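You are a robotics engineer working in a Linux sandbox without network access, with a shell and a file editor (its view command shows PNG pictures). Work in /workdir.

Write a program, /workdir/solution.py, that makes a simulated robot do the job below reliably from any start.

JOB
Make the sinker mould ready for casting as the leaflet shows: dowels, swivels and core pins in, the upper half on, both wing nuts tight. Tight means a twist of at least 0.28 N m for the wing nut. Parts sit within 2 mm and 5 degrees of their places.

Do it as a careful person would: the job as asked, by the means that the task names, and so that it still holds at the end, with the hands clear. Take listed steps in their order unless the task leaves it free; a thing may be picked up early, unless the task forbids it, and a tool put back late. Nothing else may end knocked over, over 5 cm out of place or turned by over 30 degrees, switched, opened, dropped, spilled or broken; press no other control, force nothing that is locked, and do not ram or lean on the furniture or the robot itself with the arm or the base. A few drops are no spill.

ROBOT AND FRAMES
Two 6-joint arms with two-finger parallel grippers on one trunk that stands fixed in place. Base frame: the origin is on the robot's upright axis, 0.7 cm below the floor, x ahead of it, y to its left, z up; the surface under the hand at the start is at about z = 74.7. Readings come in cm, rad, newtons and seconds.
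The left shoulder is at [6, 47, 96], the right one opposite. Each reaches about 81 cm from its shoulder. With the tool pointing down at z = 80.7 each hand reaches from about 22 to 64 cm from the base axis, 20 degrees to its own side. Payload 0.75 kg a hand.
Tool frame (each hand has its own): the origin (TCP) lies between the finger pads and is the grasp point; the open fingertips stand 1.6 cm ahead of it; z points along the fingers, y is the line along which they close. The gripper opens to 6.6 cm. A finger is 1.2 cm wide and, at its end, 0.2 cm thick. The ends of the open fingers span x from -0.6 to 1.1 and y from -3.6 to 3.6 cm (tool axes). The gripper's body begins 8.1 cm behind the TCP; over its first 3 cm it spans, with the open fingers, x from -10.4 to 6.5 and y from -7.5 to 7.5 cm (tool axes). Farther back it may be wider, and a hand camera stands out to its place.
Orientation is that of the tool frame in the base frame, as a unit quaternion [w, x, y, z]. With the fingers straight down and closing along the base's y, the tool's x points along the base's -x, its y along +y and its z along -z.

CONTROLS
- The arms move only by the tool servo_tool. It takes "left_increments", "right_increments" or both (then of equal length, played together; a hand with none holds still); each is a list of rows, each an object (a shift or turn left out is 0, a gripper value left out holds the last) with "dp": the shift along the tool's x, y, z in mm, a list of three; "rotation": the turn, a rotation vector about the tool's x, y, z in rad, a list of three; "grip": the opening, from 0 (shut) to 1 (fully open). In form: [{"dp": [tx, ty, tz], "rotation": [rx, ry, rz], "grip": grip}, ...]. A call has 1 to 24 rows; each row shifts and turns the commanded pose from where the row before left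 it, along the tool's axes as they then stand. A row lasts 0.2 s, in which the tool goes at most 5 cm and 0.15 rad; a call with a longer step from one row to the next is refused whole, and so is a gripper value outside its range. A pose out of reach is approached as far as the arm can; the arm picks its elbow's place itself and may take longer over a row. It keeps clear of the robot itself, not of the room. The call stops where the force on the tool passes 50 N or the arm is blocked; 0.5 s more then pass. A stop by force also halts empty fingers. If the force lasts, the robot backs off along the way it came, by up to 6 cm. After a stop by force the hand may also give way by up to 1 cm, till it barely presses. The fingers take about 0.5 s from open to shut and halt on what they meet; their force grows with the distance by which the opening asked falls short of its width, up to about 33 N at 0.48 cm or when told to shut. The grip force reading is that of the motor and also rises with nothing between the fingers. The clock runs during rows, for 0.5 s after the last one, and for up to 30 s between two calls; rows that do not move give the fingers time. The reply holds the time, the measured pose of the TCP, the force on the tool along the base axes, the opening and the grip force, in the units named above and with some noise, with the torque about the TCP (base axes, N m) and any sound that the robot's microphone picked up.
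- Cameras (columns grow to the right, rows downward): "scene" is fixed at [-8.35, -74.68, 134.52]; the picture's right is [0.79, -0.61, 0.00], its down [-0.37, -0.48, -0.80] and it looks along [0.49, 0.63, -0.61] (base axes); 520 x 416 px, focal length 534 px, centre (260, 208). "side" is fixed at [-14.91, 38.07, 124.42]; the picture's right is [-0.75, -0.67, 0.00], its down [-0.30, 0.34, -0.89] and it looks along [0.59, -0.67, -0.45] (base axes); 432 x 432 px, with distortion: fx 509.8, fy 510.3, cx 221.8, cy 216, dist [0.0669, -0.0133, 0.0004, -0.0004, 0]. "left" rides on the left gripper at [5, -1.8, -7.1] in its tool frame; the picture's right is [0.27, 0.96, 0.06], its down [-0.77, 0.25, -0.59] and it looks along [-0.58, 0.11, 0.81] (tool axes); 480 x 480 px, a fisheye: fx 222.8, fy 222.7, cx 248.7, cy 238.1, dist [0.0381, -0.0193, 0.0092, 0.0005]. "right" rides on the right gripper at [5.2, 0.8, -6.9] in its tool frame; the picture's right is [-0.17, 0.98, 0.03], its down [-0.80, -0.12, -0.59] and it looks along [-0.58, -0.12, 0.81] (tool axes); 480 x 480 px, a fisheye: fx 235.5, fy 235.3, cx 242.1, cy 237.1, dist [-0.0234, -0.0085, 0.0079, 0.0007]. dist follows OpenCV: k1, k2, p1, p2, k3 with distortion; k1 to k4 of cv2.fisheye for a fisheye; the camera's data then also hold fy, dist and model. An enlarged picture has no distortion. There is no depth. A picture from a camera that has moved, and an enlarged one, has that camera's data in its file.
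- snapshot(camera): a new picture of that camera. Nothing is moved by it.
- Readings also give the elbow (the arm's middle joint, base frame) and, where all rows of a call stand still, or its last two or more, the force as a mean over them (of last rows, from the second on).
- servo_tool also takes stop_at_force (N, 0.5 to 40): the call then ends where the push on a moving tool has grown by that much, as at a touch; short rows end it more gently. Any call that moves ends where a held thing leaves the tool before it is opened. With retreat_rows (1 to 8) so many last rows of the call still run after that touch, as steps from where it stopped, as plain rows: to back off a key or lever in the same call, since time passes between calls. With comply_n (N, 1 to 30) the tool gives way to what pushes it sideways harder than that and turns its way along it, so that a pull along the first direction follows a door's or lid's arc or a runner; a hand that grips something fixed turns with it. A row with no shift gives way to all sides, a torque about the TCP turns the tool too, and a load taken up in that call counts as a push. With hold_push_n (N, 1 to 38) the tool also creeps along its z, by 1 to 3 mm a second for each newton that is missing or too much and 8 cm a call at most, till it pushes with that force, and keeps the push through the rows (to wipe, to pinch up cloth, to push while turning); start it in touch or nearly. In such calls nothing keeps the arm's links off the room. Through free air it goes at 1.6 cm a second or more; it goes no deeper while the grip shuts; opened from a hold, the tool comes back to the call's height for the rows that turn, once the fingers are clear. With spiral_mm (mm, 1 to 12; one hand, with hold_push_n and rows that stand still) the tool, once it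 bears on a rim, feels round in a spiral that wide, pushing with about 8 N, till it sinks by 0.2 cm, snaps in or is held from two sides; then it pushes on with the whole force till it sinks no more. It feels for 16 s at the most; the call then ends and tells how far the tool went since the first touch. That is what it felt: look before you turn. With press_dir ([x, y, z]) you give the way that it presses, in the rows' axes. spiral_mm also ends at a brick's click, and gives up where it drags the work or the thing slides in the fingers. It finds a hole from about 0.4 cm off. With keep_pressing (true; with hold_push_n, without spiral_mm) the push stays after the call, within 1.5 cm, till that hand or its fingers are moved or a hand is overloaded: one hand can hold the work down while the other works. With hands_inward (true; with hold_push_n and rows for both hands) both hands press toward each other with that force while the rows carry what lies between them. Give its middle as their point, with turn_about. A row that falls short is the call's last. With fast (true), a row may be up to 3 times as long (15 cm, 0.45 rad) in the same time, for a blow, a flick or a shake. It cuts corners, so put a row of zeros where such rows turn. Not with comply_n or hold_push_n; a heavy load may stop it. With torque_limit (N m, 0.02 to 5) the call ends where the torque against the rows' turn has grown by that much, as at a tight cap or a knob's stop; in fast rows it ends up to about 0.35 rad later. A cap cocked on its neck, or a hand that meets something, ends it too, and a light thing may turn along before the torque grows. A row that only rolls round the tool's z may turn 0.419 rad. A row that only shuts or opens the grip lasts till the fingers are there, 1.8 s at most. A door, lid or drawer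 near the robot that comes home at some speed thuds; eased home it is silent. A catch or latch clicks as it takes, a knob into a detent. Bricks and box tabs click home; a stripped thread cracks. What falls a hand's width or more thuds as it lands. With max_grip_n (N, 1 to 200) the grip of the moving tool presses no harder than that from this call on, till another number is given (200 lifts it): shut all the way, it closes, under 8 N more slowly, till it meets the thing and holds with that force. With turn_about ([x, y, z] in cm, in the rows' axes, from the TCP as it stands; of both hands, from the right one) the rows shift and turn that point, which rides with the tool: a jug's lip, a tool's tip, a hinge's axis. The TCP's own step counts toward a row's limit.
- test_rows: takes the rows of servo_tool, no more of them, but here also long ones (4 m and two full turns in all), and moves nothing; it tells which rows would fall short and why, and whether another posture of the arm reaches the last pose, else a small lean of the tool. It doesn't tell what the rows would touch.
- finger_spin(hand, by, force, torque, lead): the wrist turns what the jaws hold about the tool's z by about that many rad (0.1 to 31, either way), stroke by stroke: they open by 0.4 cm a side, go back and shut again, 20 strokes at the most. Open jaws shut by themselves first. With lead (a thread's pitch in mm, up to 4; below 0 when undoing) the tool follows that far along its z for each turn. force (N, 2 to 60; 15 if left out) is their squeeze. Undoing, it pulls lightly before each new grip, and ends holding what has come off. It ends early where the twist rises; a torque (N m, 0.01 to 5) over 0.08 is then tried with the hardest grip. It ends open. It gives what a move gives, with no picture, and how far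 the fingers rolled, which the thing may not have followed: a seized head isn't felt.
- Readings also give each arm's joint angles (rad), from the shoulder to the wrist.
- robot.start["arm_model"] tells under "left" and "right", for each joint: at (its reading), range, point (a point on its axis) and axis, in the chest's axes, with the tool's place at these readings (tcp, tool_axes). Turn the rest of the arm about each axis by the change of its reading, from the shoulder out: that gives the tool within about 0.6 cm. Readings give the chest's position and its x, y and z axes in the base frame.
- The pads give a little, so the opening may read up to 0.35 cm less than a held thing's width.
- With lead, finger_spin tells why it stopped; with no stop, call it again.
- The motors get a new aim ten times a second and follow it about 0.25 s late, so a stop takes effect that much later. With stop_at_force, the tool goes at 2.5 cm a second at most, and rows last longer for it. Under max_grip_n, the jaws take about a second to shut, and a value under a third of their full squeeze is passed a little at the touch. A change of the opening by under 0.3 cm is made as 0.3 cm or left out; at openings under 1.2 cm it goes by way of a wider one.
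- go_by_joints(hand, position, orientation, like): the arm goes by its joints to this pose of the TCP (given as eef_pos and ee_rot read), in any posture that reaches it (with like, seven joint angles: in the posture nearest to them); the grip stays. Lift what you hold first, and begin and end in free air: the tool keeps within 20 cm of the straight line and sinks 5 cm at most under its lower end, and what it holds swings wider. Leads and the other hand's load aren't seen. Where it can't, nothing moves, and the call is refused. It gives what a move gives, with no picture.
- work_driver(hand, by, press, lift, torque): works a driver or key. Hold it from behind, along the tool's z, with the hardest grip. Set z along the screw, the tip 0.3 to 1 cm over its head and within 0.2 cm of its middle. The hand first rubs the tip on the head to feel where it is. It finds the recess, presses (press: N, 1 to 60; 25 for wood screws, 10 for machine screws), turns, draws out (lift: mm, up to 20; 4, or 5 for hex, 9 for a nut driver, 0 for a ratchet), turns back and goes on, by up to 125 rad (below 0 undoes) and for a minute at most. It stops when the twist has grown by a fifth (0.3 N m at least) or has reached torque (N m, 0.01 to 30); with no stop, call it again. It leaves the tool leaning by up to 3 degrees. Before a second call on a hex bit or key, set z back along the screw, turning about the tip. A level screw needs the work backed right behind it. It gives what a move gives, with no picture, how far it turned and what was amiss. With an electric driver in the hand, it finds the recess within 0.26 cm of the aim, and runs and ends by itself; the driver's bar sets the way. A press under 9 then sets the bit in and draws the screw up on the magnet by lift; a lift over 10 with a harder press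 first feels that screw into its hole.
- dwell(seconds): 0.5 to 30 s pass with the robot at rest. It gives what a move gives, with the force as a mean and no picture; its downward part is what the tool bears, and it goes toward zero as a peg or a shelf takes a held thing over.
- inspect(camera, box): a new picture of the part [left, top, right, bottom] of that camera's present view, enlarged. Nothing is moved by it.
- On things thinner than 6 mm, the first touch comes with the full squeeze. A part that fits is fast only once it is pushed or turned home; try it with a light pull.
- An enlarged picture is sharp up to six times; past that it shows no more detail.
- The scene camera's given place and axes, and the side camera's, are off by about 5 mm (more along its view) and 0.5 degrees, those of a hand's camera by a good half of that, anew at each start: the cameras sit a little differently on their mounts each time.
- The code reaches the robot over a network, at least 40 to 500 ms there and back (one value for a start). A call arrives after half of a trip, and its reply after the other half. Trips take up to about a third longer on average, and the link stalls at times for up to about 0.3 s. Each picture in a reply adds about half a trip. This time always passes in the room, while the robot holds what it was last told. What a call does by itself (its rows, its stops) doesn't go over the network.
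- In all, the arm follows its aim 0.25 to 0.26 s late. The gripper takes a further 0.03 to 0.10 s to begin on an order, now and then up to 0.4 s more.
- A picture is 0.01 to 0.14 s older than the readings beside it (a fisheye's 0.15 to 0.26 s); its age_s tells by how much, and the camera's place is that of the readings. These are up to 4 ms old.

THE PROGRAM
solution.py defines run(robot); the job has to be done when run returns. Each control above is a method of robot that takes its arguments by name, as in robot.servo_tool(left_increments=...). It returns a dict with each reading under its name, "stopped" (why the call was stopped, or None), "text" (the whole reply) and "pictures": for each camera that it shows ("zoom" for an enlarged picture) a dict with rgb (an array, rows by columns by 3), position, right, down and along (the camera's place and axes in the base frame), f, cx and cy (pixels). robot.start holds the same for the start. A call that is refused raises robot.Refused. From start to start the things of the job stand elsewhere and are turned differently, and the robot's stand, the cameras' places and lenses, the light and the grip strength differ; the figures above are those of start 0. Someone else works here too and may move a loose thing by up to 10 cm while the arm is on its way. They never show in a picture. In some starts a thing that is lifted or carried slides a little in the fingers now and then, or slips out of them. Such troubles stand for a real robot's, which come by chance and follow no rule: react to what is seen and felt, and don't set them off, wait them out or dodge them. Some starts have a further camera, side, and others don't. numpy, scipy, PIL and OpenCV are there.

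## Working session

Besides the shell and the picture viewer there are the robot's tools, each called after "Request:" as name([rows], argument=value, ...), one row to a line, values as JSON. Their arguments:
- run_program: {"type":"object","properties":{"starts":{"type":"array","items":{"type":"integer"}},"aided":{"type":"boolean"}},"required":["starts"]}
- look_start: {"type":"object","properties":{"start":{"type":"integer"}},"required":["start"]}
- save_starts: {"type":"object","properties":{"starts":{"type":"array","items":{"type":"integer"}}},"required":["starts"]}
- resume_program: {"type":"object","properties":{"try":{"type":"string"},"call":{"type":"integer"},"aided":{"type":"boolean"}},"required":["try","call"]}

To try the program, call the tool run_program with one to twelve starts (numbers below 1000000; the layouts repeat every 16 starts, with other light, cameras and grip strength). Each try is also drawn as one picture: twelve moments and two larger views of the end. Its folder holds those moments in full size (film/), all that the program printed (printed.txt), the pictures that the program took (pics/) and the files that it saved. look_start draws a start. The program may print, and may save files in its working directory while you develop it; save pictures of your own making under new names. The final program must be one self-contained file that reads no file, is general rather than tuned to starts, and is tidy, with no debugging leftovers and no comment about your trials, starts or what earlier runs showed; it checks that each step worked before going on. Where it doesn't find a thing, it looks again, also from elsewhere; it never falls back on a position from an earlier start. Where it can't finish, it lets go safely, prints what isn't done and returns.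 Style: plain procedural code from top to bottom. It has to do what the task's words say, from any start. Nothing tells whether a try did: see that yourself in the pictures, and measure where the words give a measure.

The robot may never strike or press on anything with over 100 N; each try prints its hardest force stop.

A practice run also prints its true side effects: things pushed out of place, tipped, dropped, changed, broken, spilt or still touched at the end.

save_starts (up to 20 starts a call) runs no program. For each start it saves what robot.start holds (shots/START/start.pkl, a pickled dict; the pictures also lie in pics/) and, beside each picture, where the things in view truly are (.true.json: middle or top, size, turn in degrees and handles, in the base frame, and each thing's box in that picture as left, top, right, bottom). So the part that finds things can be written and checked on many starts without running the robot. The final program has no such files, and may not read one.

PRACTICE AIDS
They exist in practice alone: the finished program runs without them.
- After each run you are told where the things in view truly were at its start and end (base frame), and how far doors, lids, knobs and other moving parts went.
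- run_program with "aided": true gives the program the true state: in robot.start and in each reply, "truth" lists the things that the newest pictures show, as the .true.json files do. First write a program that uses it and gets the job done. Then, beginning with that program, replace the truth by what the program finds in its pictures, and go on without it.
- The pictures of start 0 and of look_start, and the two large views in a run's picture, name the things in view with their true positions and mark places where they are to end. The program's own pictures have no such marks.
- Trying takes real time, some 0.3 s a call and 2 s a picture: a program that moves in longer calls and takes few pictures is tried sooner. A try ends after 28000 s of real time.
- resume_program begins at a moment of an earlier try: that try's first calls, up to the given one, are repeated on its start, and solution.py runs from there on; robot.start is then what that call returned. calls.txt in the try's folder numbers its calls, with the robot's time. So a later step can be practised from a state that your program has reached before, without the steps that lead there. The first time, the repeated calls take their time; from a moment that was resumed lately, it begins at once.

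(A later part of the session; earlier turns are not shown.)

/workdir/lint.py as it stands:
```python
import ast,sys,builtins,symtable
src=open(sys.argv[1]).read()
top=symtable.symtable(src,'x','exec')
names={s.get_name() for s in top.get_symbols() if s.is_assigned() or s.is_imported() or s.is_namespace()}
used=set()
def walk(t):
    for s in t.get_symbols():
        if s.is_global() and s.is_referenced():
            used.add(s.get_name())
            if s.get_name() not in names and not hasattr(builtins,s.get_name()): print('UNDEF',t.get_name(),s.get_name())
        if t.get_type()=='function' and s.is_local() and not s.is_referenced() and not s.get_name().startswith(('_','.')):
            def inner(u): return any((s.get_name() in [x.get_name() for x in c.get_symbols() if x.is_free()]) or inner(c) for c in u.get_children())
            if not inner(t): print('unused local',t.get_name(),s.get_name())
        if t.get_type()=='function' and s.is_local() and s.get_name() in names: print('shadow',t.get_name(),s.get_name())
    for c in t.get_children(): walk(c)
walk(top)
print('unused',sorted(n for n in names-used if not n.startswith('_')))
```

```bash
cd /workdir && cat src/d_shapes* src/g_kinds* src/j_hands*
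```

```text
# ---------------------------------------------------------------- shapes
# An outline gives the edges that show from the point `eye`, one row each: point, direction and a sign, which is 1
# where the left side is the lighter one, -1 where it is the darker one and 0 where that is open.

def line(start, end, count, sign=0):
    start, end = np.array(start, float), np.array(end, float)
    parts = (np.arange(count)[:, None] + .5) / count
    return np.c_[start + (end - start) * parts, np.tile(unit(end - start), (count, 1)), np.full(count, sign)]


def arc(centre, wide, deep, count, sign=0, start=0., end=2 * np.pi):
    angle = start + (end - start) * (np.arange(count) + .5) / count
    cos, sin, none = np.cos(angle), np.sin(angle), np.zeros(count)
    return np.c_[np.c_[wide * cos, deep * sin, none] + centre, -wide * sin, deep * cos, none, none + sign]


def flanks(eye, start, end, radius, count, sign=0):
    """The two sides of a round rod; the sign is that of its inside."""
    start, end = np.array(start, float), np.array(end, float)
    axis = unit(end - start)
    toward = eye - start - axis * ((eye - start) @ axis)
    near = min(1., radius / (norm(toward) + 1e-9))
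    front, side = unit(toward) * radius * near, np.cross(axis, unit(toward)) * radius * np.sqrt(1 - near ** 2)
    return np.r_[line(start + front + side, end + front + side, count, sign),
                 line(end + front - side, start + front - side, count, sign)]


def behind(eye, edge, low, high):
    """Which edge points a box hides."""
    way = eye - edge[:, :3] + 1e-9
    first, second = (np.array(low) + .02 - edge[:, :3]) / way, (np.array(high) - .02 - edge[:, :3]) / way
    return np.maximum(np.minimum(first, second).max(1), 0) < np.minimum(np.maximum(first, second).min(1), 1)


def mould_outline(eye):
    edge = [line([9.7, 2.81, 0], [-9.7, 2.81, 0], 40), line([-11.4, -5.8, PLATE], [11.4, -5.8, PLATE], 24)]
    for x in (-5.8, 0, 5.8):
        edge += [arc([x, .1, 0], 1.195, 1.195, 26, -1, -1.07, 4.21),
                 line([x + .487, -2.7, 0], [x + .487, -1.1, 0], 6, -1),
                 line([x - .487, -1.1, 0], [x - .487, -2.7, 0], 6, -1)]
    for end in (-1, 1):
        edge += [line([9.8 * end, -2.7, 0], [9.8 * end, 2.7, 0], 14), arc([7.3 * end, 1.9, 0], .405, .405, 16, -1),
                 line([11.59 * end, -5.6, PLATE], [11.59 * end, 3.1, PLATE], 10),
                 flanks(eye, [8.5 * end, 0, .3], [8.5 * end, 0, 3], .4, 6), arc([8.5 * end, 0, STUD_TOP], .3, .3, 8)]
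        edge += [line([a * end, -2.81, 0], [b * end, -2.81, 0], 6) for a, b in ((.6, 2.55), (3.25, 5.2), (6.4, 9.7))]
        edge += [arc([10.7 * end, y, -2.15], .335, .335, 10, 1) for y in (-4.8, 2.2)]
        for side in (-1, 1):
            x = 2.9 * end
            edge += [arc([x, .2, 0], 1, 1.59, 14, -1, 1.57 * side + .3, 1.57 * side + 2.84),
                     line([x + .232 * side, -2.1 - .6 * side, 0], [x + .232 * side, -2.1 + .6 * side, 0], 5, -1),
                     line([x + .232 * side, 2.2 - .3 * side, 0], [x + .232 * side, 2.2 + .3 * side, 0], 3, -1),
                     line([x + .485 * side, -5.3, -.74], [x + .485 * side, -3.9, -.74], 4),
                     line([x - .4, -4.61 + .79 * side, -.74], [x + .4, -4.61 + .79 * side, -.74], 2)]
    edge = np.vstack(edge)
    return edge[~behind(eye, edge, [-9.95, -2.95, PLATE], [9.95, 2.95, 0])]


LEAFLET = apply(spin(0, 1.1), grid([-21, 21], [0, 29.7], [0]))


def leaflet_outline(eye):
    foot, top, other_foot, other_top = LEAFLET / world.size
    return np.r_[line(foot, other_foot, 80), line(foot, .7 * foot + .3 * top, 16),
                 line(other_foot, .7 * other_foot + .3 * other_top, 16)]


def turned(axis, *profile):
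    """Corner points of a round body, from pairs of a place along the axis and the radius there."""
    rings = [arc([0, 0, place], radius, radius, 40)[:, :3] for place, radius in profile]
    return np.roll(np.vstack(rings), axis - 2, axis=1)


def silhouette(eye, solids, spacing, sign=0):
    """The outer edge of several convex bodies."""
    across = unit(np.cross(eye, [.01, .02, 1]))
    plane = np.array([across, np.cross(unit(eye), across)]).T
    loops, edges = [], []
    for solid in solids:
        flat = solid @ plane / (1 - solid @ eye / (eye @ eye))[:, None]
        order = cv2.convexHull(flat.astype(np.float32), returnPoints=False).ravel()
        loops.append(np.c_[solid, flat][np.r_[order, order[0]]])
    for loop in loops:
        sides = np.diff(loop, axis=0)
        lengths = np.r_[0, np.cumsum(norm(sides[:, 3:], axis=1))]
        marks = np.interp(np.arange(spacing / 2, lengths[-1], spacing), lengths, np.arange(len(loop)) * .9999)
        points = loop[marks.astype(int)] + sides[marks.astype(int)] * (marks % 1)[:, None]
        shown = np.ones(len(marks), bool)
        for other in loops:
            if other is not loop:
                normals = unit(np.diff(other[:, [4, 3]], axis=0) * [1, -1])
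                shown &= (points[:, 3:] @ normals.T - (other[1:, 3:] * normals).sum(1)).max(1) > .03
        edges.append(np.c_[points[:, :3], unit(sides[marks.astype(int), :3]), np.full(len(marks), sign)][shown])
    return np.vstack(edges)


DOWEL = [turned(2, (-1.5, .28), (-1.38, .395), (1.38, .395), (1.5, .28))]
BARREL = [turned(1, (-.8, .25), (-.52, .41), (0, .435), (.52, .41), (.8, .25))]
PIN = [turned(1, (-1.5, .55), (-1.33, .7), (1.33, .7), (1.5, .55)), turned(1, (1.5, .15), (6.8, .15))]
WING = np.array([[x, y, z]
                 for x, z in ((.7, .35), (1.39, .72), (1.88, 1.42), (1.81, 1.9), (1.41, 2), (1, 1.6), (.62, .95))
                 for y in (-.17, .17)])
NUT = [turned(2, (0, .85), (1, .675)), WING, WING * [-1, 1, 1]]


def dowel_outline(eye):
    return silhouette(eye, DOWEL, .1)


def dowel_close_outline(eye):
    """With the chamfer on the near end, which shows from close by."""
    end = [arc([0, 0, z * np.sign(eye[2])], radius, radius, int(24 * abs(unit(eye)[2])))
           for z, radius in ((1.5, .28), (1.38, .395))]
    return np.vstack([dowel_outline(eye)] + end)


def dowel_top_outline(eye):
    edge = dowel_close_outline(eye)
    return edge[edge[:, 2] > .5]


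def swivel_outline(eye):
    rings = np.vstack([arc([0, 1.56 * end, 0], .528, .528, 22, 0, .5 - 1.57 * end, 5.78 - 1.57 * end)
                       for end in (-1, 1)])
    wire = np.pad(.107 * unit(np.cross(rings[:, 3:6], eye - rings[:, :3])), ((0, 0), (0, 4)))
    return np.r_[rings + wire, rings - wire, silhouette(eye, BARREL, .15)]


def pin_outline(eye):
    return silhouette(eye, PIN, .17)


def pin_ends_outline(eye):
    """Handle and tip alone: near the mould the shiny rod is easily confused with the grooves."""
    rod = silhouette(eye, [turned(1, (6.5, .15), (6.8, .15))], .04)
    return np.r_[silhouette(eye, PIN[:1], .14), rod[rod[:, 1] > 6.79]]


def nut_outline(eye):
    ends = [arc([0, 0, z], radius, radius, 24) for z, radius in ((1, .4), (1, .675), (0, .4), (0, .85))
            if unit(eye)[2] * (z - .5) > .1]
    return np.vstack([silhouette(eye, NUT, .15)] + ends)


def lid_outline(eye):
    edge = [arc([x, .2, LID], .75, .75, 14) for x in (-5.8, -2.9, 0, 2.9, 5.8)]
    for end in (-1, 1):
        edge += [arc([8.5 * end, 0, LID], .44, .44, 16, -1), arc([7.3 * end, 1.9, LID], .41, .41, 16, -1)]
        for x, y, middle, long, short in ((9.8, 2.8, 0, 40, 14), (6.5, .58, -1.95, 20, 4)):
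            edge += [line([-x, middle + y * end, LID], [x, middle + y * end, LID], long),
                     line([x * end, middle - y, LID], [x * end, middle + y, LID], short)]
    return np.vstack(edge)


def closed_outline(eye):
    studs = [edge for x in (-8.5, 8.5)
             for edge in (flanks(eye, [x, 0, LID], [x, 0, 3], .4, 6), arc([x, 0, STUD_TOP], .3, .3, 16))]
    return np.vstack([lid_outline(eye)] + studs)


# ---------------------------------------------------------------- the parts, their seats and the ways to hold them

TILTS = np.radians(np.r_[-51:-41:3, -36:37:6, 42:52:3])


def grips(width, opening, low, high, cost=0., places=((0, 0),), yaws=(0,), lying=np.eye(4), swings=(0,)):
    """Ways to pinch a part from above at these places, with the tool turned by these yaws and tilted about its
    closing line.  The fingertips reach down to `low`, and the part of the pads under `high` is centred on the place.
    The tool may come askew by `swings`, as the shutting pads turn the part.  Each way has the tool's pose on the part
    before and after shutting, the width, the opening and a cost."""
    pad, found = finger(0, 0, np.linspace(0, 2, 21), 6), []
    for tilt in TILTS:
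        points = apply(spin(1, np.pi + tilt), pad)
        rise = low * world.size - points[:, 2].min()
        tool = frame([-points[points[:, 2] + rise < high * world.size, 0].mean(), 0, rise]) @ spin(1, np.pi + tilt)
        for x, y in places:
            for yaw, swing in np.radians(grid(yaws, swings)):
                before, after = lying @ frame([x * world.size, y * world.size, 0]) @ spin(2, [yaw + swing, yaw]) @ tool
                found.append((before, after, width * world.size, min(opening * world.size, JAW), cost + tilt ** 2))
    return found


def headings(span, step):
    return spin(2, np.radians(np.arange(0, span, step)))


def make_kind(name, outline, solids, ways, turns, rests, leans, seats, fallen=(), drop=0., sure=.56, cell=.08,
              colour=None, detail=None):
    """`turns` map the part onto itself, `rests` and `fallen` are the ways it lies on a level top, and `leans` the
    angles about its x and y by which it may lie askew.  The hand has to fit with the part `drop` above its seat.  A
    part is taken to be there if the share `sure` of its outline shows."""
    def sized(pose):
        return frame(pose[:3, 3] * world.size, rotvec(pose))
    before, after, widths, openings, costs = map(np.array, zip(*ways))
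    return SimpleNamespace(
        name=name, outline=outline, detail=detail or outline, sure=sure, cell=cell, colour=colour,
        solids=[solid * world.size for solid in solids], turns=turns, leans=frame(turn=grid(*leans, [0])),
        grips=before, holds=after, widths=widths, openings=openings, costs=costs, drop=drop * world.size,
        rests=[sized(rest) for rest in rests], fallen=[sized(rest) for rest in fallen],
        seats=[sized(frame(seat)) for seat in seats])


def make_kinds():
    same, half, steps, askew = np.eye(4), spin(2, np.pi), headings(360, 15), [0, -.3, .3]
    world.dowel = make_kind(
        'dowel', dowel_outline, DOWEL,
        grips(.78, 1.8, .3, 1.3) + grips(.78, 1.8, -.28, .1, 1, [(.8, 0)], lying=spin(1, -np.pi / 2)),
        np.r_[steps, spin(0, np.pi) @ steps], [frame(UP * 1.5)], ([0], askew + [-.6, .6]),
        [[x, 1.9, 0] for x in (-7.3, 7.3)], raised(headings(180, 10) @ spin(1, np.pi / 2), .39),
        drop=.5, sure=.66, colour=[-1, 0, 0], detail=dowel_close_outline)
    world.swivel = make_kind(
        'swivel', swivel_outline, BARREL + [grid([-.63, .63], [-2.2, 2.2], [-.1, .1])],
        grips(4.39, 5.1, -.33, .1) + grips(.87, 1.9, -.33, .1, .3, yaws=[90]) + grips(.87, 1.7, .03, .2, 3, yaws=[90])
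        + grips(1.27, 2, -.33, .1, 2, [(0, 1.56)], [55, 72, 90, 108, 125])
        + grips(.87, 2.8, -.33, .1, 3, yaws=[90], swings=[-36, -18, 18, 36]),
        np.array([same, half, spin(0, np.pi), spin(1, np.pi)]), raised(headings(180, 7.5), .435),
        (askew, askew + [-.75, .75]), [[x, -1.9, 0] for x in (0, -5.8, 5.8)], drop=.38)
    world.pin = make_kind(
        'core pin', pin_outline, PIN,
        grips(1.4, 2.4, -.5, .1, yaws=[-90, 90]) + grips(1.4, 2, -.22, .1, .6, [(0, 0), (0, -1), (0, 1)], [-90, 90])
        + grips(.3, .8, -.35, .1, 3, [(0, 2.8)], [-90, 90])
        + grips(1.4, 3.4, -.5, .1, 3, yaws=[-90, 90], swings=[-36, -18, 18, 36]),
        spin(1, np.radians([0, -7, 7, -14, 14, -20, 20])), raised(headings(360, 5), .7),
        (askew + [-.15, .15], [0]), [[x, -4.39, 0] for x in (-2.9, 2.9)], colour=[1, -1, 0], detail=pin_ends_outline)
    world.lid = make_kind(
        'upper half', lid_outline, [grid([-9.8, 9.8], [-2.8, 2.8], [0, LID])],
        [way for x in (0, -1, 1, -2, 2) for way in grips(5.6, 8, .45, LID, .8 * abs(x), [(x, 0)], [0, 180])],
        same[None], headings(360, 4), (askew, [0, -.1, .1]), [[0, 0, 0]], sure=.8, cell=.2)
    world.nut = make_kind(
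        'wing nut', nut_outline, NUT,
        grips(1.65, 2.6, .15, .6) + grips(1.47, 2.2, .62, .9, .8) + grips(3.76, 4.7, 1, 1.9, .6, yaws=[90])
        + grips(1.65, 3.3, .15, .6, 2, yaws=[-40, -22, 22, 40]) + grips(.34, 1.3, 1.1, 1.8, 2.5, [(1.4, 0)], [0, 180])
        + grips(.34, 1.8, 1.2, 1.8, 3, [(1.4, 0)], [0, 180], swings=np.r_[-40:0:8, 8:41:8])
        + grips(3.76, 4.7, -.3, .1, 3, [(0, -1.45)], [-90, 90], spin(0, -np.pi / 2)),
        np.array([same, half]), headings(180, 7.5), (askew, askew), [[x, 0, STUD_TOP] for x in (-8.5, 8.5)],
        np.r_[raised(headings(360, 10) @ spin(0, 1.73), .84), raised(headings(360, 10) @ spin(0, 2.04), 1.06)])
    world.kinds = [world.dowel, world.swivel, world.pin, world.lid, world.nut]


# ---------------------------------------------------------------- taking a part and carrying it

def backed(tool, distance):
    """The tool pose drawn back upward, in the plane of its pads."""
    return frame(unit(UP - tool[:3, 1] * tool[2, 1]) * distance) @ tool


def lift(arm, height):
    goal = backed(tool_now(arm), height)
    for _ in range(3):
        if tool_now(arm)[2, 3] < goal[2, 3] - .3 * height:
            glide(arm, goal, .8, 1)


def heave(arm, way, height):
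    """Raise the upper half until the tool is this high.  The stretched arm can hold and lower it but not lift it, so it
    is drawn nearer until it comes up."""
    start = tool_now(arm)[2, 3]
    arm.tare = -5 * world.size ** 3
    for attempt in range(14):
        arm.lead = np.array([0, -.024, -.008, 0, 0, 0])
        glide(arm, frame(.8 * UP + 1.5 * min(attempt, 1) * way) @ tool_now(arm), rest=1, may_stall=True)
        print('  heave', tool_now(arm)[2, 3] - start, height - start, arm.aim - joints_now(arm))  #DEV
        if tool_now(arm)[2, 3] > start + (1.3 if attempt else .7):
            away = outward(arm, tool_now(arm)[:3, 3])
            high = frame(-np.clip(norm(away) / 2 - 20, 0, 4) * unit(away)) @ tool_now(arm)
            high[2, 3] = height
            glide(arm, high, rest=1, may_stall=True)
            if tool_now(arm)[2, 3] > .3 * start + .7 * height:
                return
    glide(arm, raised(tool_now(arm), start - tool_now(arm)[2, 3]), .5)
    raise Trouble('the upper half does not come up')


def approach(part, leg):
    """Bring the open hand over a part and look at it twice on the way; where something would hide it from there, look
    from above beforehand.  Gives the tool pose for the grip."""
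    arm, kind, relation = leg.arm, part.kind, inv(part.pose) @ leg.start
    sight = np.linspace(part.pose[:3, 3], (backed(leg.start, 2.4) @ arm.mount)[:3, 3], 30)[4:]
    hidden = distances(sight, obstacles(arm, part, bench=False)).min() < 0 and go_look(arm, part.pose[:3, 3], 20, .2)
    if not hidden:
        make_way(arm)
        arm.opening = JAW
        travel(arm, solve(arm, backed(leg.start, 5)), 2)
    if still_there(arm, part, kind.detail, 1.5, 84, .45):
        if norm(offset(leg.start, part.pose @ relation)[3:]) > .2:
            raise Trouble(f'the {kind.name} has turned')
        if hidden:
            travel(arm, solve(arm, backed(leg.start, 5)))
        glide(arm, backed(part.pose @ relation, 2.4), rest=4)
        if hidden or still_there(arm, part, kind.detail, .6, 4, .35):
            return part.pose @ relation
    forget(part)
    raise Trouble(f'the {kind.name} is not where it was')


def grasp(part, leg):
    """Shut the fingers on a part."""
    arm, kind, tool = leg.arm, part.kind, approach(part, leg)
    set_jaws(arm, leg.opening)
    settle(arm, backed(tool, 2.2), .15, .5, .03, .03, tries=6)
    glide(arm, backed(tool, .1), 1, 3)
    settle(arm, tool, .09, .08, tries=8)
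    error = inv(tool) @ tool_now(arm)
    if norm(error[:3, 3]) < .5:
        set_jaws(arm, 0)
    print(' gripped', gap_now(arm), round(leg.width, 2), error[:3, 3], offset(tool, tool_now(arm)))  #DEV
    if arm.opening or not max(.05, leg.width - .4) < gap_now(arm) < leg.width + .3:
        world.failed.append(leg.start)
        raise Trouble(f'the fingers missed the {kind.name}')
    arm.held, arm.focus = part, inv(leg.hold @ frame(error[:3, 3] * [1, 0, 1], rotvec(error) * [0, 1, 0]))
    part.pose = tool @ inv(leg.hold)


def unhidden(arm, focus):
    """The outline of the held part, less what is behind the fingers."""
    def outline(eye):
        edge = arm.held.kind.detail(eye)
        rays = edge[:, None, :3] + unit(eye - edge[:, None, :3]) * np.arange(.1, 6, .15)[:, None]
        x, y, z = np.moveaxis(apply(focus, rays * world.size), -1, 0)
        depth, thick = TIP - z, abs(y) - gap_now(arm) / 2
        hidden = ((depth > 0) & (abs(x - .35 + .13 * depth) < .52 + .33 * depth)
                  & (thick > .08) & (thick < .2 + .47 * depth)).any(1)
        return edge[:1] if hidden.all() else edge[~hidden]
    outline.__name__ = arm.held.kind.detail.__name__  #DEV
    return outline


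def hold_in(view, arm, tool):
    """How a picture shows the part in the fingers, and how surely; it may have slid down in them or turned."""
    changes = grid([0, .25, .5, .8, -.2], [0, -.25, .25], [0, -.15, .15, -.3, .3], [0, -.15, .15, -.3, .3])
    changes = changes[(changes != 0).sum(1) < 3] * [1, 1, *[.2 if arm.held.kind is world.lid else 1] * 2]
    doubts = (changes != 0) @ [.05, .08, .08, .1] + abs(changes) @ [.1, 0, .2, .2] + .03 * (changes[:, 0] < 0)
    best, counts = (0., arm.focus), []
    for index in np.argsort(doubts):
        if best[0] < .94 - doubts[index]:
            down, aside, tilt, yaw = changes[index]
            guess = raised(tool @ nudged(arm.focus, np.array([aside, 0, 0, 0, tilt, yaw])), -down)
            outline = unhidden(arm, inv(tool) @ guess)
            pose, share = fit([view], outline, guess, [.08, .06, .06, .03, .06, .04], axes=tool)
            counts.append(in_view(view, trace(view, outline, pose)[1]).sum() + 1)
            if not index: world.share0 = share  #DEV
            score = share * counts[-1] / counts[0] - doubts[index]
            best = max(best, (score, inv(tool) @ pose), key=lambda option: option[0])
    return best


def check_hold(arm, exactly=True):
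    """Check that the part is still in the fingers, and look how it sits in them."""
    kind = arm.held.kind
    if gap_now(arm) < .05:
        raise Trouble(f'the {kind.name} has slipped out')
    view = look(arm, corners(kind, held_pose(arm), .6), past_fingers=False)
    world.robot.note(guess=view.n, pose=held_pose(arm))  #DEV
    share, focus = hold_in(view, arm, tool_now(arm))
    print(' held', offset(arm.focus, focus), round(world.share0, 2), round(share, 2), gap_now(arm), 'w', offset(held_pose(arm), tool_now(arm) @ focus)[:3], tru(arm.held, tool_now(arm) @ focus, view))  #DEV
    world.robot.note(fit=view.n, outline=kind.detail.__name__, pose=tool_now(arm) @ focus, share=share + 1)  #DEV
    if share > .36:
        arm.focus = focus
    elif exactly or kind is world.lid:
        raise Trouble(f'the {kind.name} sits badly in the fingers')


def carry(arm, pose, pace=1.5):
    glide(arm, pose @ inv(arm.focus), pace, 3)


def way_over(arm, pose):
    """Tool poses that take the held part to this pose, no higher than need be over what is on the bench.  For the
    heavy upper half, no stretch of the way is uphill."""
    heavy, heights = arm.held.kind is world.lid, np.arange(20, -5, -.5)
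    poses = tool_at(arm, np.linspace(joints_now(arm), solve(arm, pose @ inv(arm.focus)), 33))
    load = apply(arm.focus, bulk(arm.held.kind))[::1 + heavy]
    points = swept(poses, np.r_[gripper(gap_now(arm), (0, 1.5, 3, 6)), load])
    boxes = obstacles(arm, arm.held) + [box(np.eye(4), [-99, -99, -9], [99, 99, (BENCH + CLUTTER) * world.size])]
    room = distances(points[:, None] + (heights - poses[:, 2, 3:])[..., None, None] * UP, boxes).min(2)
    needed = heights[np.argmax(room < 1.2 + 1.3 * heavy, axis=1)] + .5
    needed[[0, -1]] = poses[[0, -1], 2, 3]
    apart = norm(poses[:, None, :2, 3] - poses[:, :2, 3], axis=2)
    needed = (needed - .6 * np.maximum(apart - 1.5, 0)).max(1)
    poses[:, 2, 3] = np.maximum.accumulate(needed[::-1])[::-1] if heavy else needed
    return np.r_[poses, [pose @ inv(arm.focus)]]


def convey(arm, pose):
    way = np.clip(solve(arm, way_over(arm, pose)), JOINT_LOW - .1, JOINT_HIGH + .05)
    print(' convey', tool_at(arm, way)[::3, 2, 3].round(1))  #DEV
    arm.aim, arm.lead = arm.aim - arm.lead, np.zeros(6)
    if follow(arm, way, 2, 3):
        raise Trouble(f'the {arm.held.kind.name} has met something')


def let_go(arm, wider):
    arm.held.pose, arm.held, arm.tare = held_pose(arm), None, 0.
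    set_jaws(arm, gap_now(arm) + wider)
    lift(arm, 3.5)


def set_down(arm, pose):
    """Lower the held part onto the bench."""
    part = arm.held
    carry(arm, raised(pose, .6))
    carry(arm, raised(pose, -.05), .3)
    settle(arm, raised(pose, -.03), .5, .08, .04, .1, arm.focus, 5)
    let_go(arm, 1.2)
    part.pose = frame(offset(pose, part.pose)[:3] * [1, 1, 0]) @ pose
    if .7 < pose[2, 2] < .99:
        forget(part)
```

```bash
cd /workdir && cat src/h_survey* && cat dv.py && cat off.py && cat ed.py && cat final.sh build.sh
```

```text
# ---------------------------------------------------------------- finding the parts

def floor(point):
    """The height of what a part lies on at this point."""
    x, y = abs(point[0]) / world.size, point[1] / world.size
    if x < 9.8 and abs(y) < 2.8:
        return LID * world.size * any(part.kind is world.lid and part.seat is not None for part in world.parts)
    return world.size * (PLATE if x < 11.6 and -5.8 < y < 3.2 else BENCH)


def ring(centre, radius):
    return arc(centre, radius, radius, 16)[:, :3]


def missing(kind):
    return len(kind.seats) - sum(part.kind is kind for part in world.parts)


def forget(part):
    world.parts, world.last_seen = [other for other in world.parts if other is not part], part.pose[:3, 3]


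def hide_known(view, but=None):
    for pose in world.leaflet:
        cover(view, apply(pose, LEAFLET))
    for part in world.parts:
        for solid in part.kind.solids if part is not but else []:
            cover(view, apply(part.pose, solid))


def turned_in_place(pose, degrees):
    return np.array([nudged(pose, np.r_[0, 0, 0, UP * angle]) for angle in np.radians(degrees)])


def has_colour(view, kind, pose):
    """Whether a part of a telling colour stands out by it from its surroundings."""
    if kind.colour is None:
        return True
    _, spots, normals, _ = trace(view, lambda eye: silhouette(eye, [kind.solids[0] / world.size], .2), pose)
    step = .22 * view.focal / norm(offset(view.pose, pose)[:3]) * normals
    inner, outer = np.log(sample(view.tones[0], np.array([spots + step, spots - step])))
    shown = in_view(view, spots)
    return ((inner - outer)[shown] @ kind.colour > .1).sum() > .65 * shown.sum()


def spot_part(view, kind, outline, pose, radius, swing=4):
    upright = kind is world.dowel and abs(pose[2, 2]) > .95
    poses = turned_in_place(pose, [0] if upright else np.arange(-swing, swing + 1, 4))
    pose, share = spot(view, outline, poses, radius, kind.cell, [1, 1, .01, .01, .01, .01 if upright else .2])
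    return pose, share * (1 if has_colour(view, kind, pose) else .55)


def still_there(arm, part, outline, radius, swing, needed):
    """Look at a part where it should lie, give or take this radius and these degrees, and note its exact pose."""
    view = look(arm, corners(part.kind, part.pose, radius))
    pose, share = spot_part(view, part.kind, outline, part.pose, radius, swing)
    print(' seen', part.kind.name, pose[:3, 3], offset(part.pose, pose), round(share, 2))  #DEV
    if share > needed:
        part.pose = pose
    return share > needed


def mould_in(view):
    """Where a picture shows the mould."""
    outline = closed_outline if floor(UP) else mould_outline
    pose, share = fit([view], outline, np.eye(4), [.15, .15, .08, .004, .004, .004], (8, 5, 3, 2, 2))
    print(' mould', offset(np.eye(4), pose), round(share, 2))  #DEV
    return pose if share > .55 else np.eye(4)


def mould_here(arm):
    """Where the mould shows from the arm's present posture, past the part that it holds."""
    view = look(arm, MOULD_CORNERS[4:] * world.size)
    for solid in arm.held.kind.solids:
        cover(view, apply(held_pose(arm), solid))
    return mould_in(view)


def side_view(arm, points, slanted):
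    """A picture of these points, taken along the mould; if they are on it, the picture is placed by the mould."""
    any(go_look(arm, points.mean(0), distance, slanted, True) for distance in (19, 25, 32))
    view = look(arm, np.r_[points, ring(points.mean(0), 3.2)])
    if floor(points.mean(0)) > BENCH * world.size:
        view.pose = inv(mould_in(view)) @ view.pose
    world.robot.note(view=view.n, pose=view.pose, size=world.size, hand=arm.hand, by='side')  #DEV
    return view


def pinpoint(arm, part):
    """Note the pose of a part that may lie anyhow, looking from above and from the side.  Tells whether it shows."""
    kind, region, spread = part.kind, corners(part.kind, part.pose, 1.5), np.array([.2, .2, .3, .15, .15, .15])
    above = side_view(arm, region, .1)
    found = [spot(above, kind.detail, turned_in_place(part.pose @ lean, np.arange(-20, 21, 4)), 1.2, kind.cell,
                  spread * [1, 1, .1, .3, .3, 1], 2) for lean in kind.leans]
    found = [pose for pose, share in found if share > .45 and has_colour(above, kind, pose)]
    side, best = found and side_view(arm, region, .7), (part.pose, 0.)
    for pose in found:
        raisings = [frame(cast(above, pose[:3, 3], height), rotvec(pose))
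                    for height in pose[2, 3] + np.arange(-1, 2, .125)]
        guess = max(raisings, key=lambda guess: fit([side], kind.detail, guess, spread / 4, (6, 3))[1])
        pose, share = fit([above, side], kind.detail, guess, spread, (8, 5, 3, 2.5, 2.5))
        best = (pose, share) if share > best[1] + .03 else best
    print(' pinpoint', kind.name, best[0][:3, 3], offset(part.pose, best[0]), round(best[1], 2), len(found), tru(part, best[0], above))  #DEV
    if best[1] > .5:
        part.pose = best[0]
    return best[1] > .5


def likely_poses(view, kind, centre, thorough):
    """Where a picture seems to show a part of this kind, the likeliest first."""
    ticks, rests, matches = [0] if kind is world.lid else [-6, -2, 2, 6], kind.rests + kind.fallen * thorough, []
    for place in centre + grid(ticks, ticks, [0]):
        place[2] = floor(place) if thorough else min(floor(place), PLATE * world.size)
        if kind is world.lid or (abs(edge_field(*top_view(view, place, 20, .2))) > .45).sum() > 8:
            for score, pose in search(view, kind.outline, frame(place) @ rests, 9.6 / len(ticks), kind.cell)[:3]:
                level = floor(pose[:3, 3]) if thorough else min(floor(pose[:3, 3]), PLATE * world.size)
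                pose[:3, 3] = cast(view, pose[:3, 3], pose[2, 3] + level - place[2])
                matches.append((score * (1 if has_colour(view, kind, pose) else .55), pose))
    for seat in empty_seats(kind) if kind is world.nut and floor(UP) else []:
        matches += search(view, kind.outline, raised(seat, -.6) @ kind.rests, .4, kind.cell)[:1]
    return [pose for score, pose in sorted(matches, key=lambda match: -match[0])[:12 + 18 * thorough] if score > .27]


def close_in(point, distance, slanted):
    """Bring the nearest hand camera that can see this point over it.  Gives its arm."""
    return next((arm for arm in arms_for(point) if go_look(arm, point, distance, slanted)), None)


def scan(view, centre, thorough):
    """Find the missing parts within 8 cm of this point; on top of the mould too, if asked.  What seems to be one is
    looked at again from nearer by."""
    if not thorough:
        cover(view, MOULD_CORNERS[4:] * world.size)
    for kind in (world.lid, world.pin, world.nut, world.swivel, world.dowel):
        hide_known(view)
        checked, large = [], kind is world.lid
        for guess in likely_poses(view, kind, centre, thorough) if missing(kind) else []:
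            pose, share = spot_part(view, kind, kind.outline, guess, .5)
            new = all(norm(offset(pose, other)) > .6 for other in checked)
            if missing(kind) and new and share > (.48 if thorough else .55):
                checked.append(pose)
                part = SimpleNamespace(kind=kind, pose=pose, seat=None)
                print('candidate', kind.name, round(share, 2))  #DEV
                arm = close_in(pose[:3, 3], 28 if large else 20, .35)
                if arm and (still_there(arm, part, kind.outline, .8, 4, max(kind.sure, .72 * thorough))
                            or thorough and pinpoint(arm, part)):
                    world.parts.append(part)
                    hide_known(view)


def survey(near, thorough):
    """Look over the bench, from this point outward, until no part is missing; a second time from the side."""
    centres = grid(np.arange(-80, 81, 16), np.arange(-48, 49, 16), [0]) + [*near[:2], BENCH * world.size]
    centres = [centre for centre in centres if abs(centre[0]) < 48 and -36 < centre[1] < 18]
    for slanted in (0, .5):
        for centre in sorted(centres, key=lambda centre: norm(centre - near)):
            if not any(missing(kind) for kind in world.kinds):
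                return
            arm = close_in(centre, 28, slanted)
            if arm:
                scan(look(arm, ring(centre, 14)), centre, thorough)


def bare_bench(part):
    """A map, in cells of 0.25 cm, of how far each place in front of the mould is from anything but bare bench.  If the
    part to be moved is the large upper half, its own place counts as bare."""
    points = grid(np.arange(-60, 60.1, .25), np.arange(-60, 60.1, .25), [BENCH * world.size]).reshape(481, 481, 3)
    places, bare = points[..., :2], (distances(points, boxes_of(part)) < 1.6) & (part.kind is world.lid)
    for centre in grid([-14, 4, 22], [-15], [BENCH * world.size]):
        image, valid = top_view(look(close_in(centre, 30, 0), ring(centre, 16)), centre * UP, 240, .25)
        hue = image / image.mean(2, keepdims=True)
        bench = np.median(hue[valid & (abs(places - [4, -15]) < [18, 8]).all(2)], axis=0)
        bare |= (valid & (norm(places - centre[:2], axis=2) < 17) & (abs(edge_field(image, valid)) < .7)
                 & (abs(hue - bench).max(2) < .07))
    return cv2.distanceTransform(bare.astype(np.uint8), cv2.DIST_L2, 3) * .25


"""offline helpers"""
import dev,cv2,numpy as np,sol,glob,pickle,sys
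from sol import *
from mont import mont
np.set_printoptions(precision=3,suppress=True,linewidth=200)
def views(run):
    L=dev.load(run); pic={e[0]:e[3]['pictures']['zoom'] for e in L if e[1]=='inspect' and 'zoom' in e[3]['pictures']}; out=[]
    for e in L:
        if e[1]=='note' and 'view' in e[2]:
            out.append(SimpleNamespace(n=e[0],pic=pic[e[0]],**e[2]))
    return out
def V(x):
    world.size=x.size; return make_view(x.pic,x.pose,99)
def rect(v,P,hx,hy,k,step=.5):
    xs=np.arange(-hx*k,hx*k)/k; ys=-np.arange(-hy*k,hy*k)/k
    X,Y=np.meshgrid(xs,ys); im=sample(v.rgb,pixels(v,apply(P,np.stack([X,Y,0*X],-1)*world.size)))[:,:,::-1].copy()
    im=(255*(im/255.)**.7).astype(np.uint8); o=im.copy()
    for g in np.arange(-12,12.01,step):
        c=(255,255,0) if abs(g-round(g))<.01 else (255,128,128)
        cv2.line(o,(int(round((g+hx)*k)),0),(int(round((g+hx)*k)),9999),c,1); cv2.line(o,(0,int(round((hy-g)*k))),(9999,int(round((hy-g)*k))),c,1)
    im=cv2.addWeighted(im,.65,o,.35,0); cv2.circle(im,(int(hx*k),int(hy*k)),3,(0,0,255),-1); return im
def draw(v,items,k=1,text=None,gamma=.8):
    im=cv2.resize((255*(v.rgb[:,:,::-1]/255.)**gamma).astype(np.uint8),None,fx=k,fy=k,interpolation=cv2.INTER_CUBIC)
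    for outline,P in items:
        for s in trace(v,outline,P)[1]:
            if abs(s).max()<5000: cv2.circle(im,tuple(int(x) for x in np.round(((s+.5)*k-.5)*4)),4,(0,255,0),-1,cv2.LINE_AA,2)
    if text: cv2.putText(im,text,(4,16),0,.55,(0,0,0),3); cv2.putText(im,text,(4,16),0,.55,(0,255,255),1)
    return im
import json
def load_ck(i,name='sur',pat='01[56]'):
    r=glob.glob(f'runs/{pat}_start{i}')[0]; world.__dict__.clear(); world.__dict__.update(pickle.load(open(glob.glob(r+f'/ck_*_{name}.pkl')[0],'rb'))); return r
def truth(i):
    seen={}
    for f in glob.glob(f'/workdir/shots/{i}/pics/*.true.json')+glob.glob(f'/workdir/shots/{i+16}/pics/*.true.json'):
        for t in json.load(open(f))['things']:
            if not any(k[0]==t['name'] and norm(np.subtract(k[1],t['centre'])[:2])<2.5 for k in seen): seen[t['name'],tuple(t['centre'])]=t
    A,B=[inv(a.base) for a in world.arms]; W=frame((A[:3,3]+B[:3,3])/2,UP*(yaw_of(A)+yaw_of(B))/2); out=[]
    for t in seen.values():
        P=inv(W)@frame(t['centre'],UP*np.radians(t['yaw'])); P[2,3]=BENCH*world.size; out.append((t['name'],P))
    return out
"""offline: load a checkpoint"""
import pickle,glob,numpy as np
from sol import *
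np.set_printoptions(precision=2,suppress=True,linewidth=200)
def load(r,n,tag='*'):
    import dev
    d0='runs/'+r.replace('/','_start')
    f=glob.glob(f'{d0}/ck_{n}_{tag}.pkl')[0]; d=pickle.load(open(f,'rb'))
    rep=[e[3] for e in dev.load(d0) if e[1]=='servo_tool' and e[0]<=n and 'refused' not in e[3]][-1]
    world.__dict__.update(d,reply=rep); make_kinds()
    world.parts=[SimpleNamespace(**dict(p,kind=[k for k in world.kinds if k.name==p['kind']][0])) for p in d['saved']]
    for p in world.parts: p.seat=None if p.seat is None else p.kind.seats[p.seat]
import sol
def _bare(part):
    P=grid(np.arange(-240, 241), np.arange(-240, 241)).reshape(481, 481, 2) * .25
    b=(abs(P-[4,-15])<[32,16]).all(2)&(apply(inv(world.base),np.dstack([P,0*P[...,:1]]))[...,0]>22)
    return cv2.distanceTransform(b.astype(np.uint8), cv2.DIST_L2, 3) * .25
sol.bare_bench=_bare
import glob
def sub(old,new,cnt=1):
    hits=[p for p in glob.glob('/workdir/src/*.py') if old in open(p).read()]
    assert len(hits)==1 and open(hits[0]).read().count(old)==cnt,(hits,old)
    s=open(hits[0]).read(); open(hits[0],'w').write(s.replace(old,new))
def fn(name,new):
    """replace a whole top-level function"""
    import re
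    for p in glob.glob('/workdir/src/*.py'):
        s=open(p).read(); m=re.search(r'^def %s\(.*?(?=\n\n\n|\Z)'%name,s,re.S|re.M)
        if m:
            open(p,'w').write(s[:m.start()]+(new.strip('\n')+s[m.end():] if new.strip() else s[m.end():].lstrip('\n'))); return
    assert 0,name
#!/bin/bash
cd /workdir; cat src/*.py | grep -v '#DEV' > solution.py; python3 -c "import ast;ast.parse(open('solution.py').read())"; python3 lint.py solution.py; awk 'length>125{print FILENAME": "FNR": "length}' solution.py; wc solution.py
#!/bin/bash
cd /workdir; cat src/*.py devrun.py $1 devtail.py > solution.py; cat src/*.py > sol.py; python3 -c "import ast;ast.parse(open('solution.py').read())"
```

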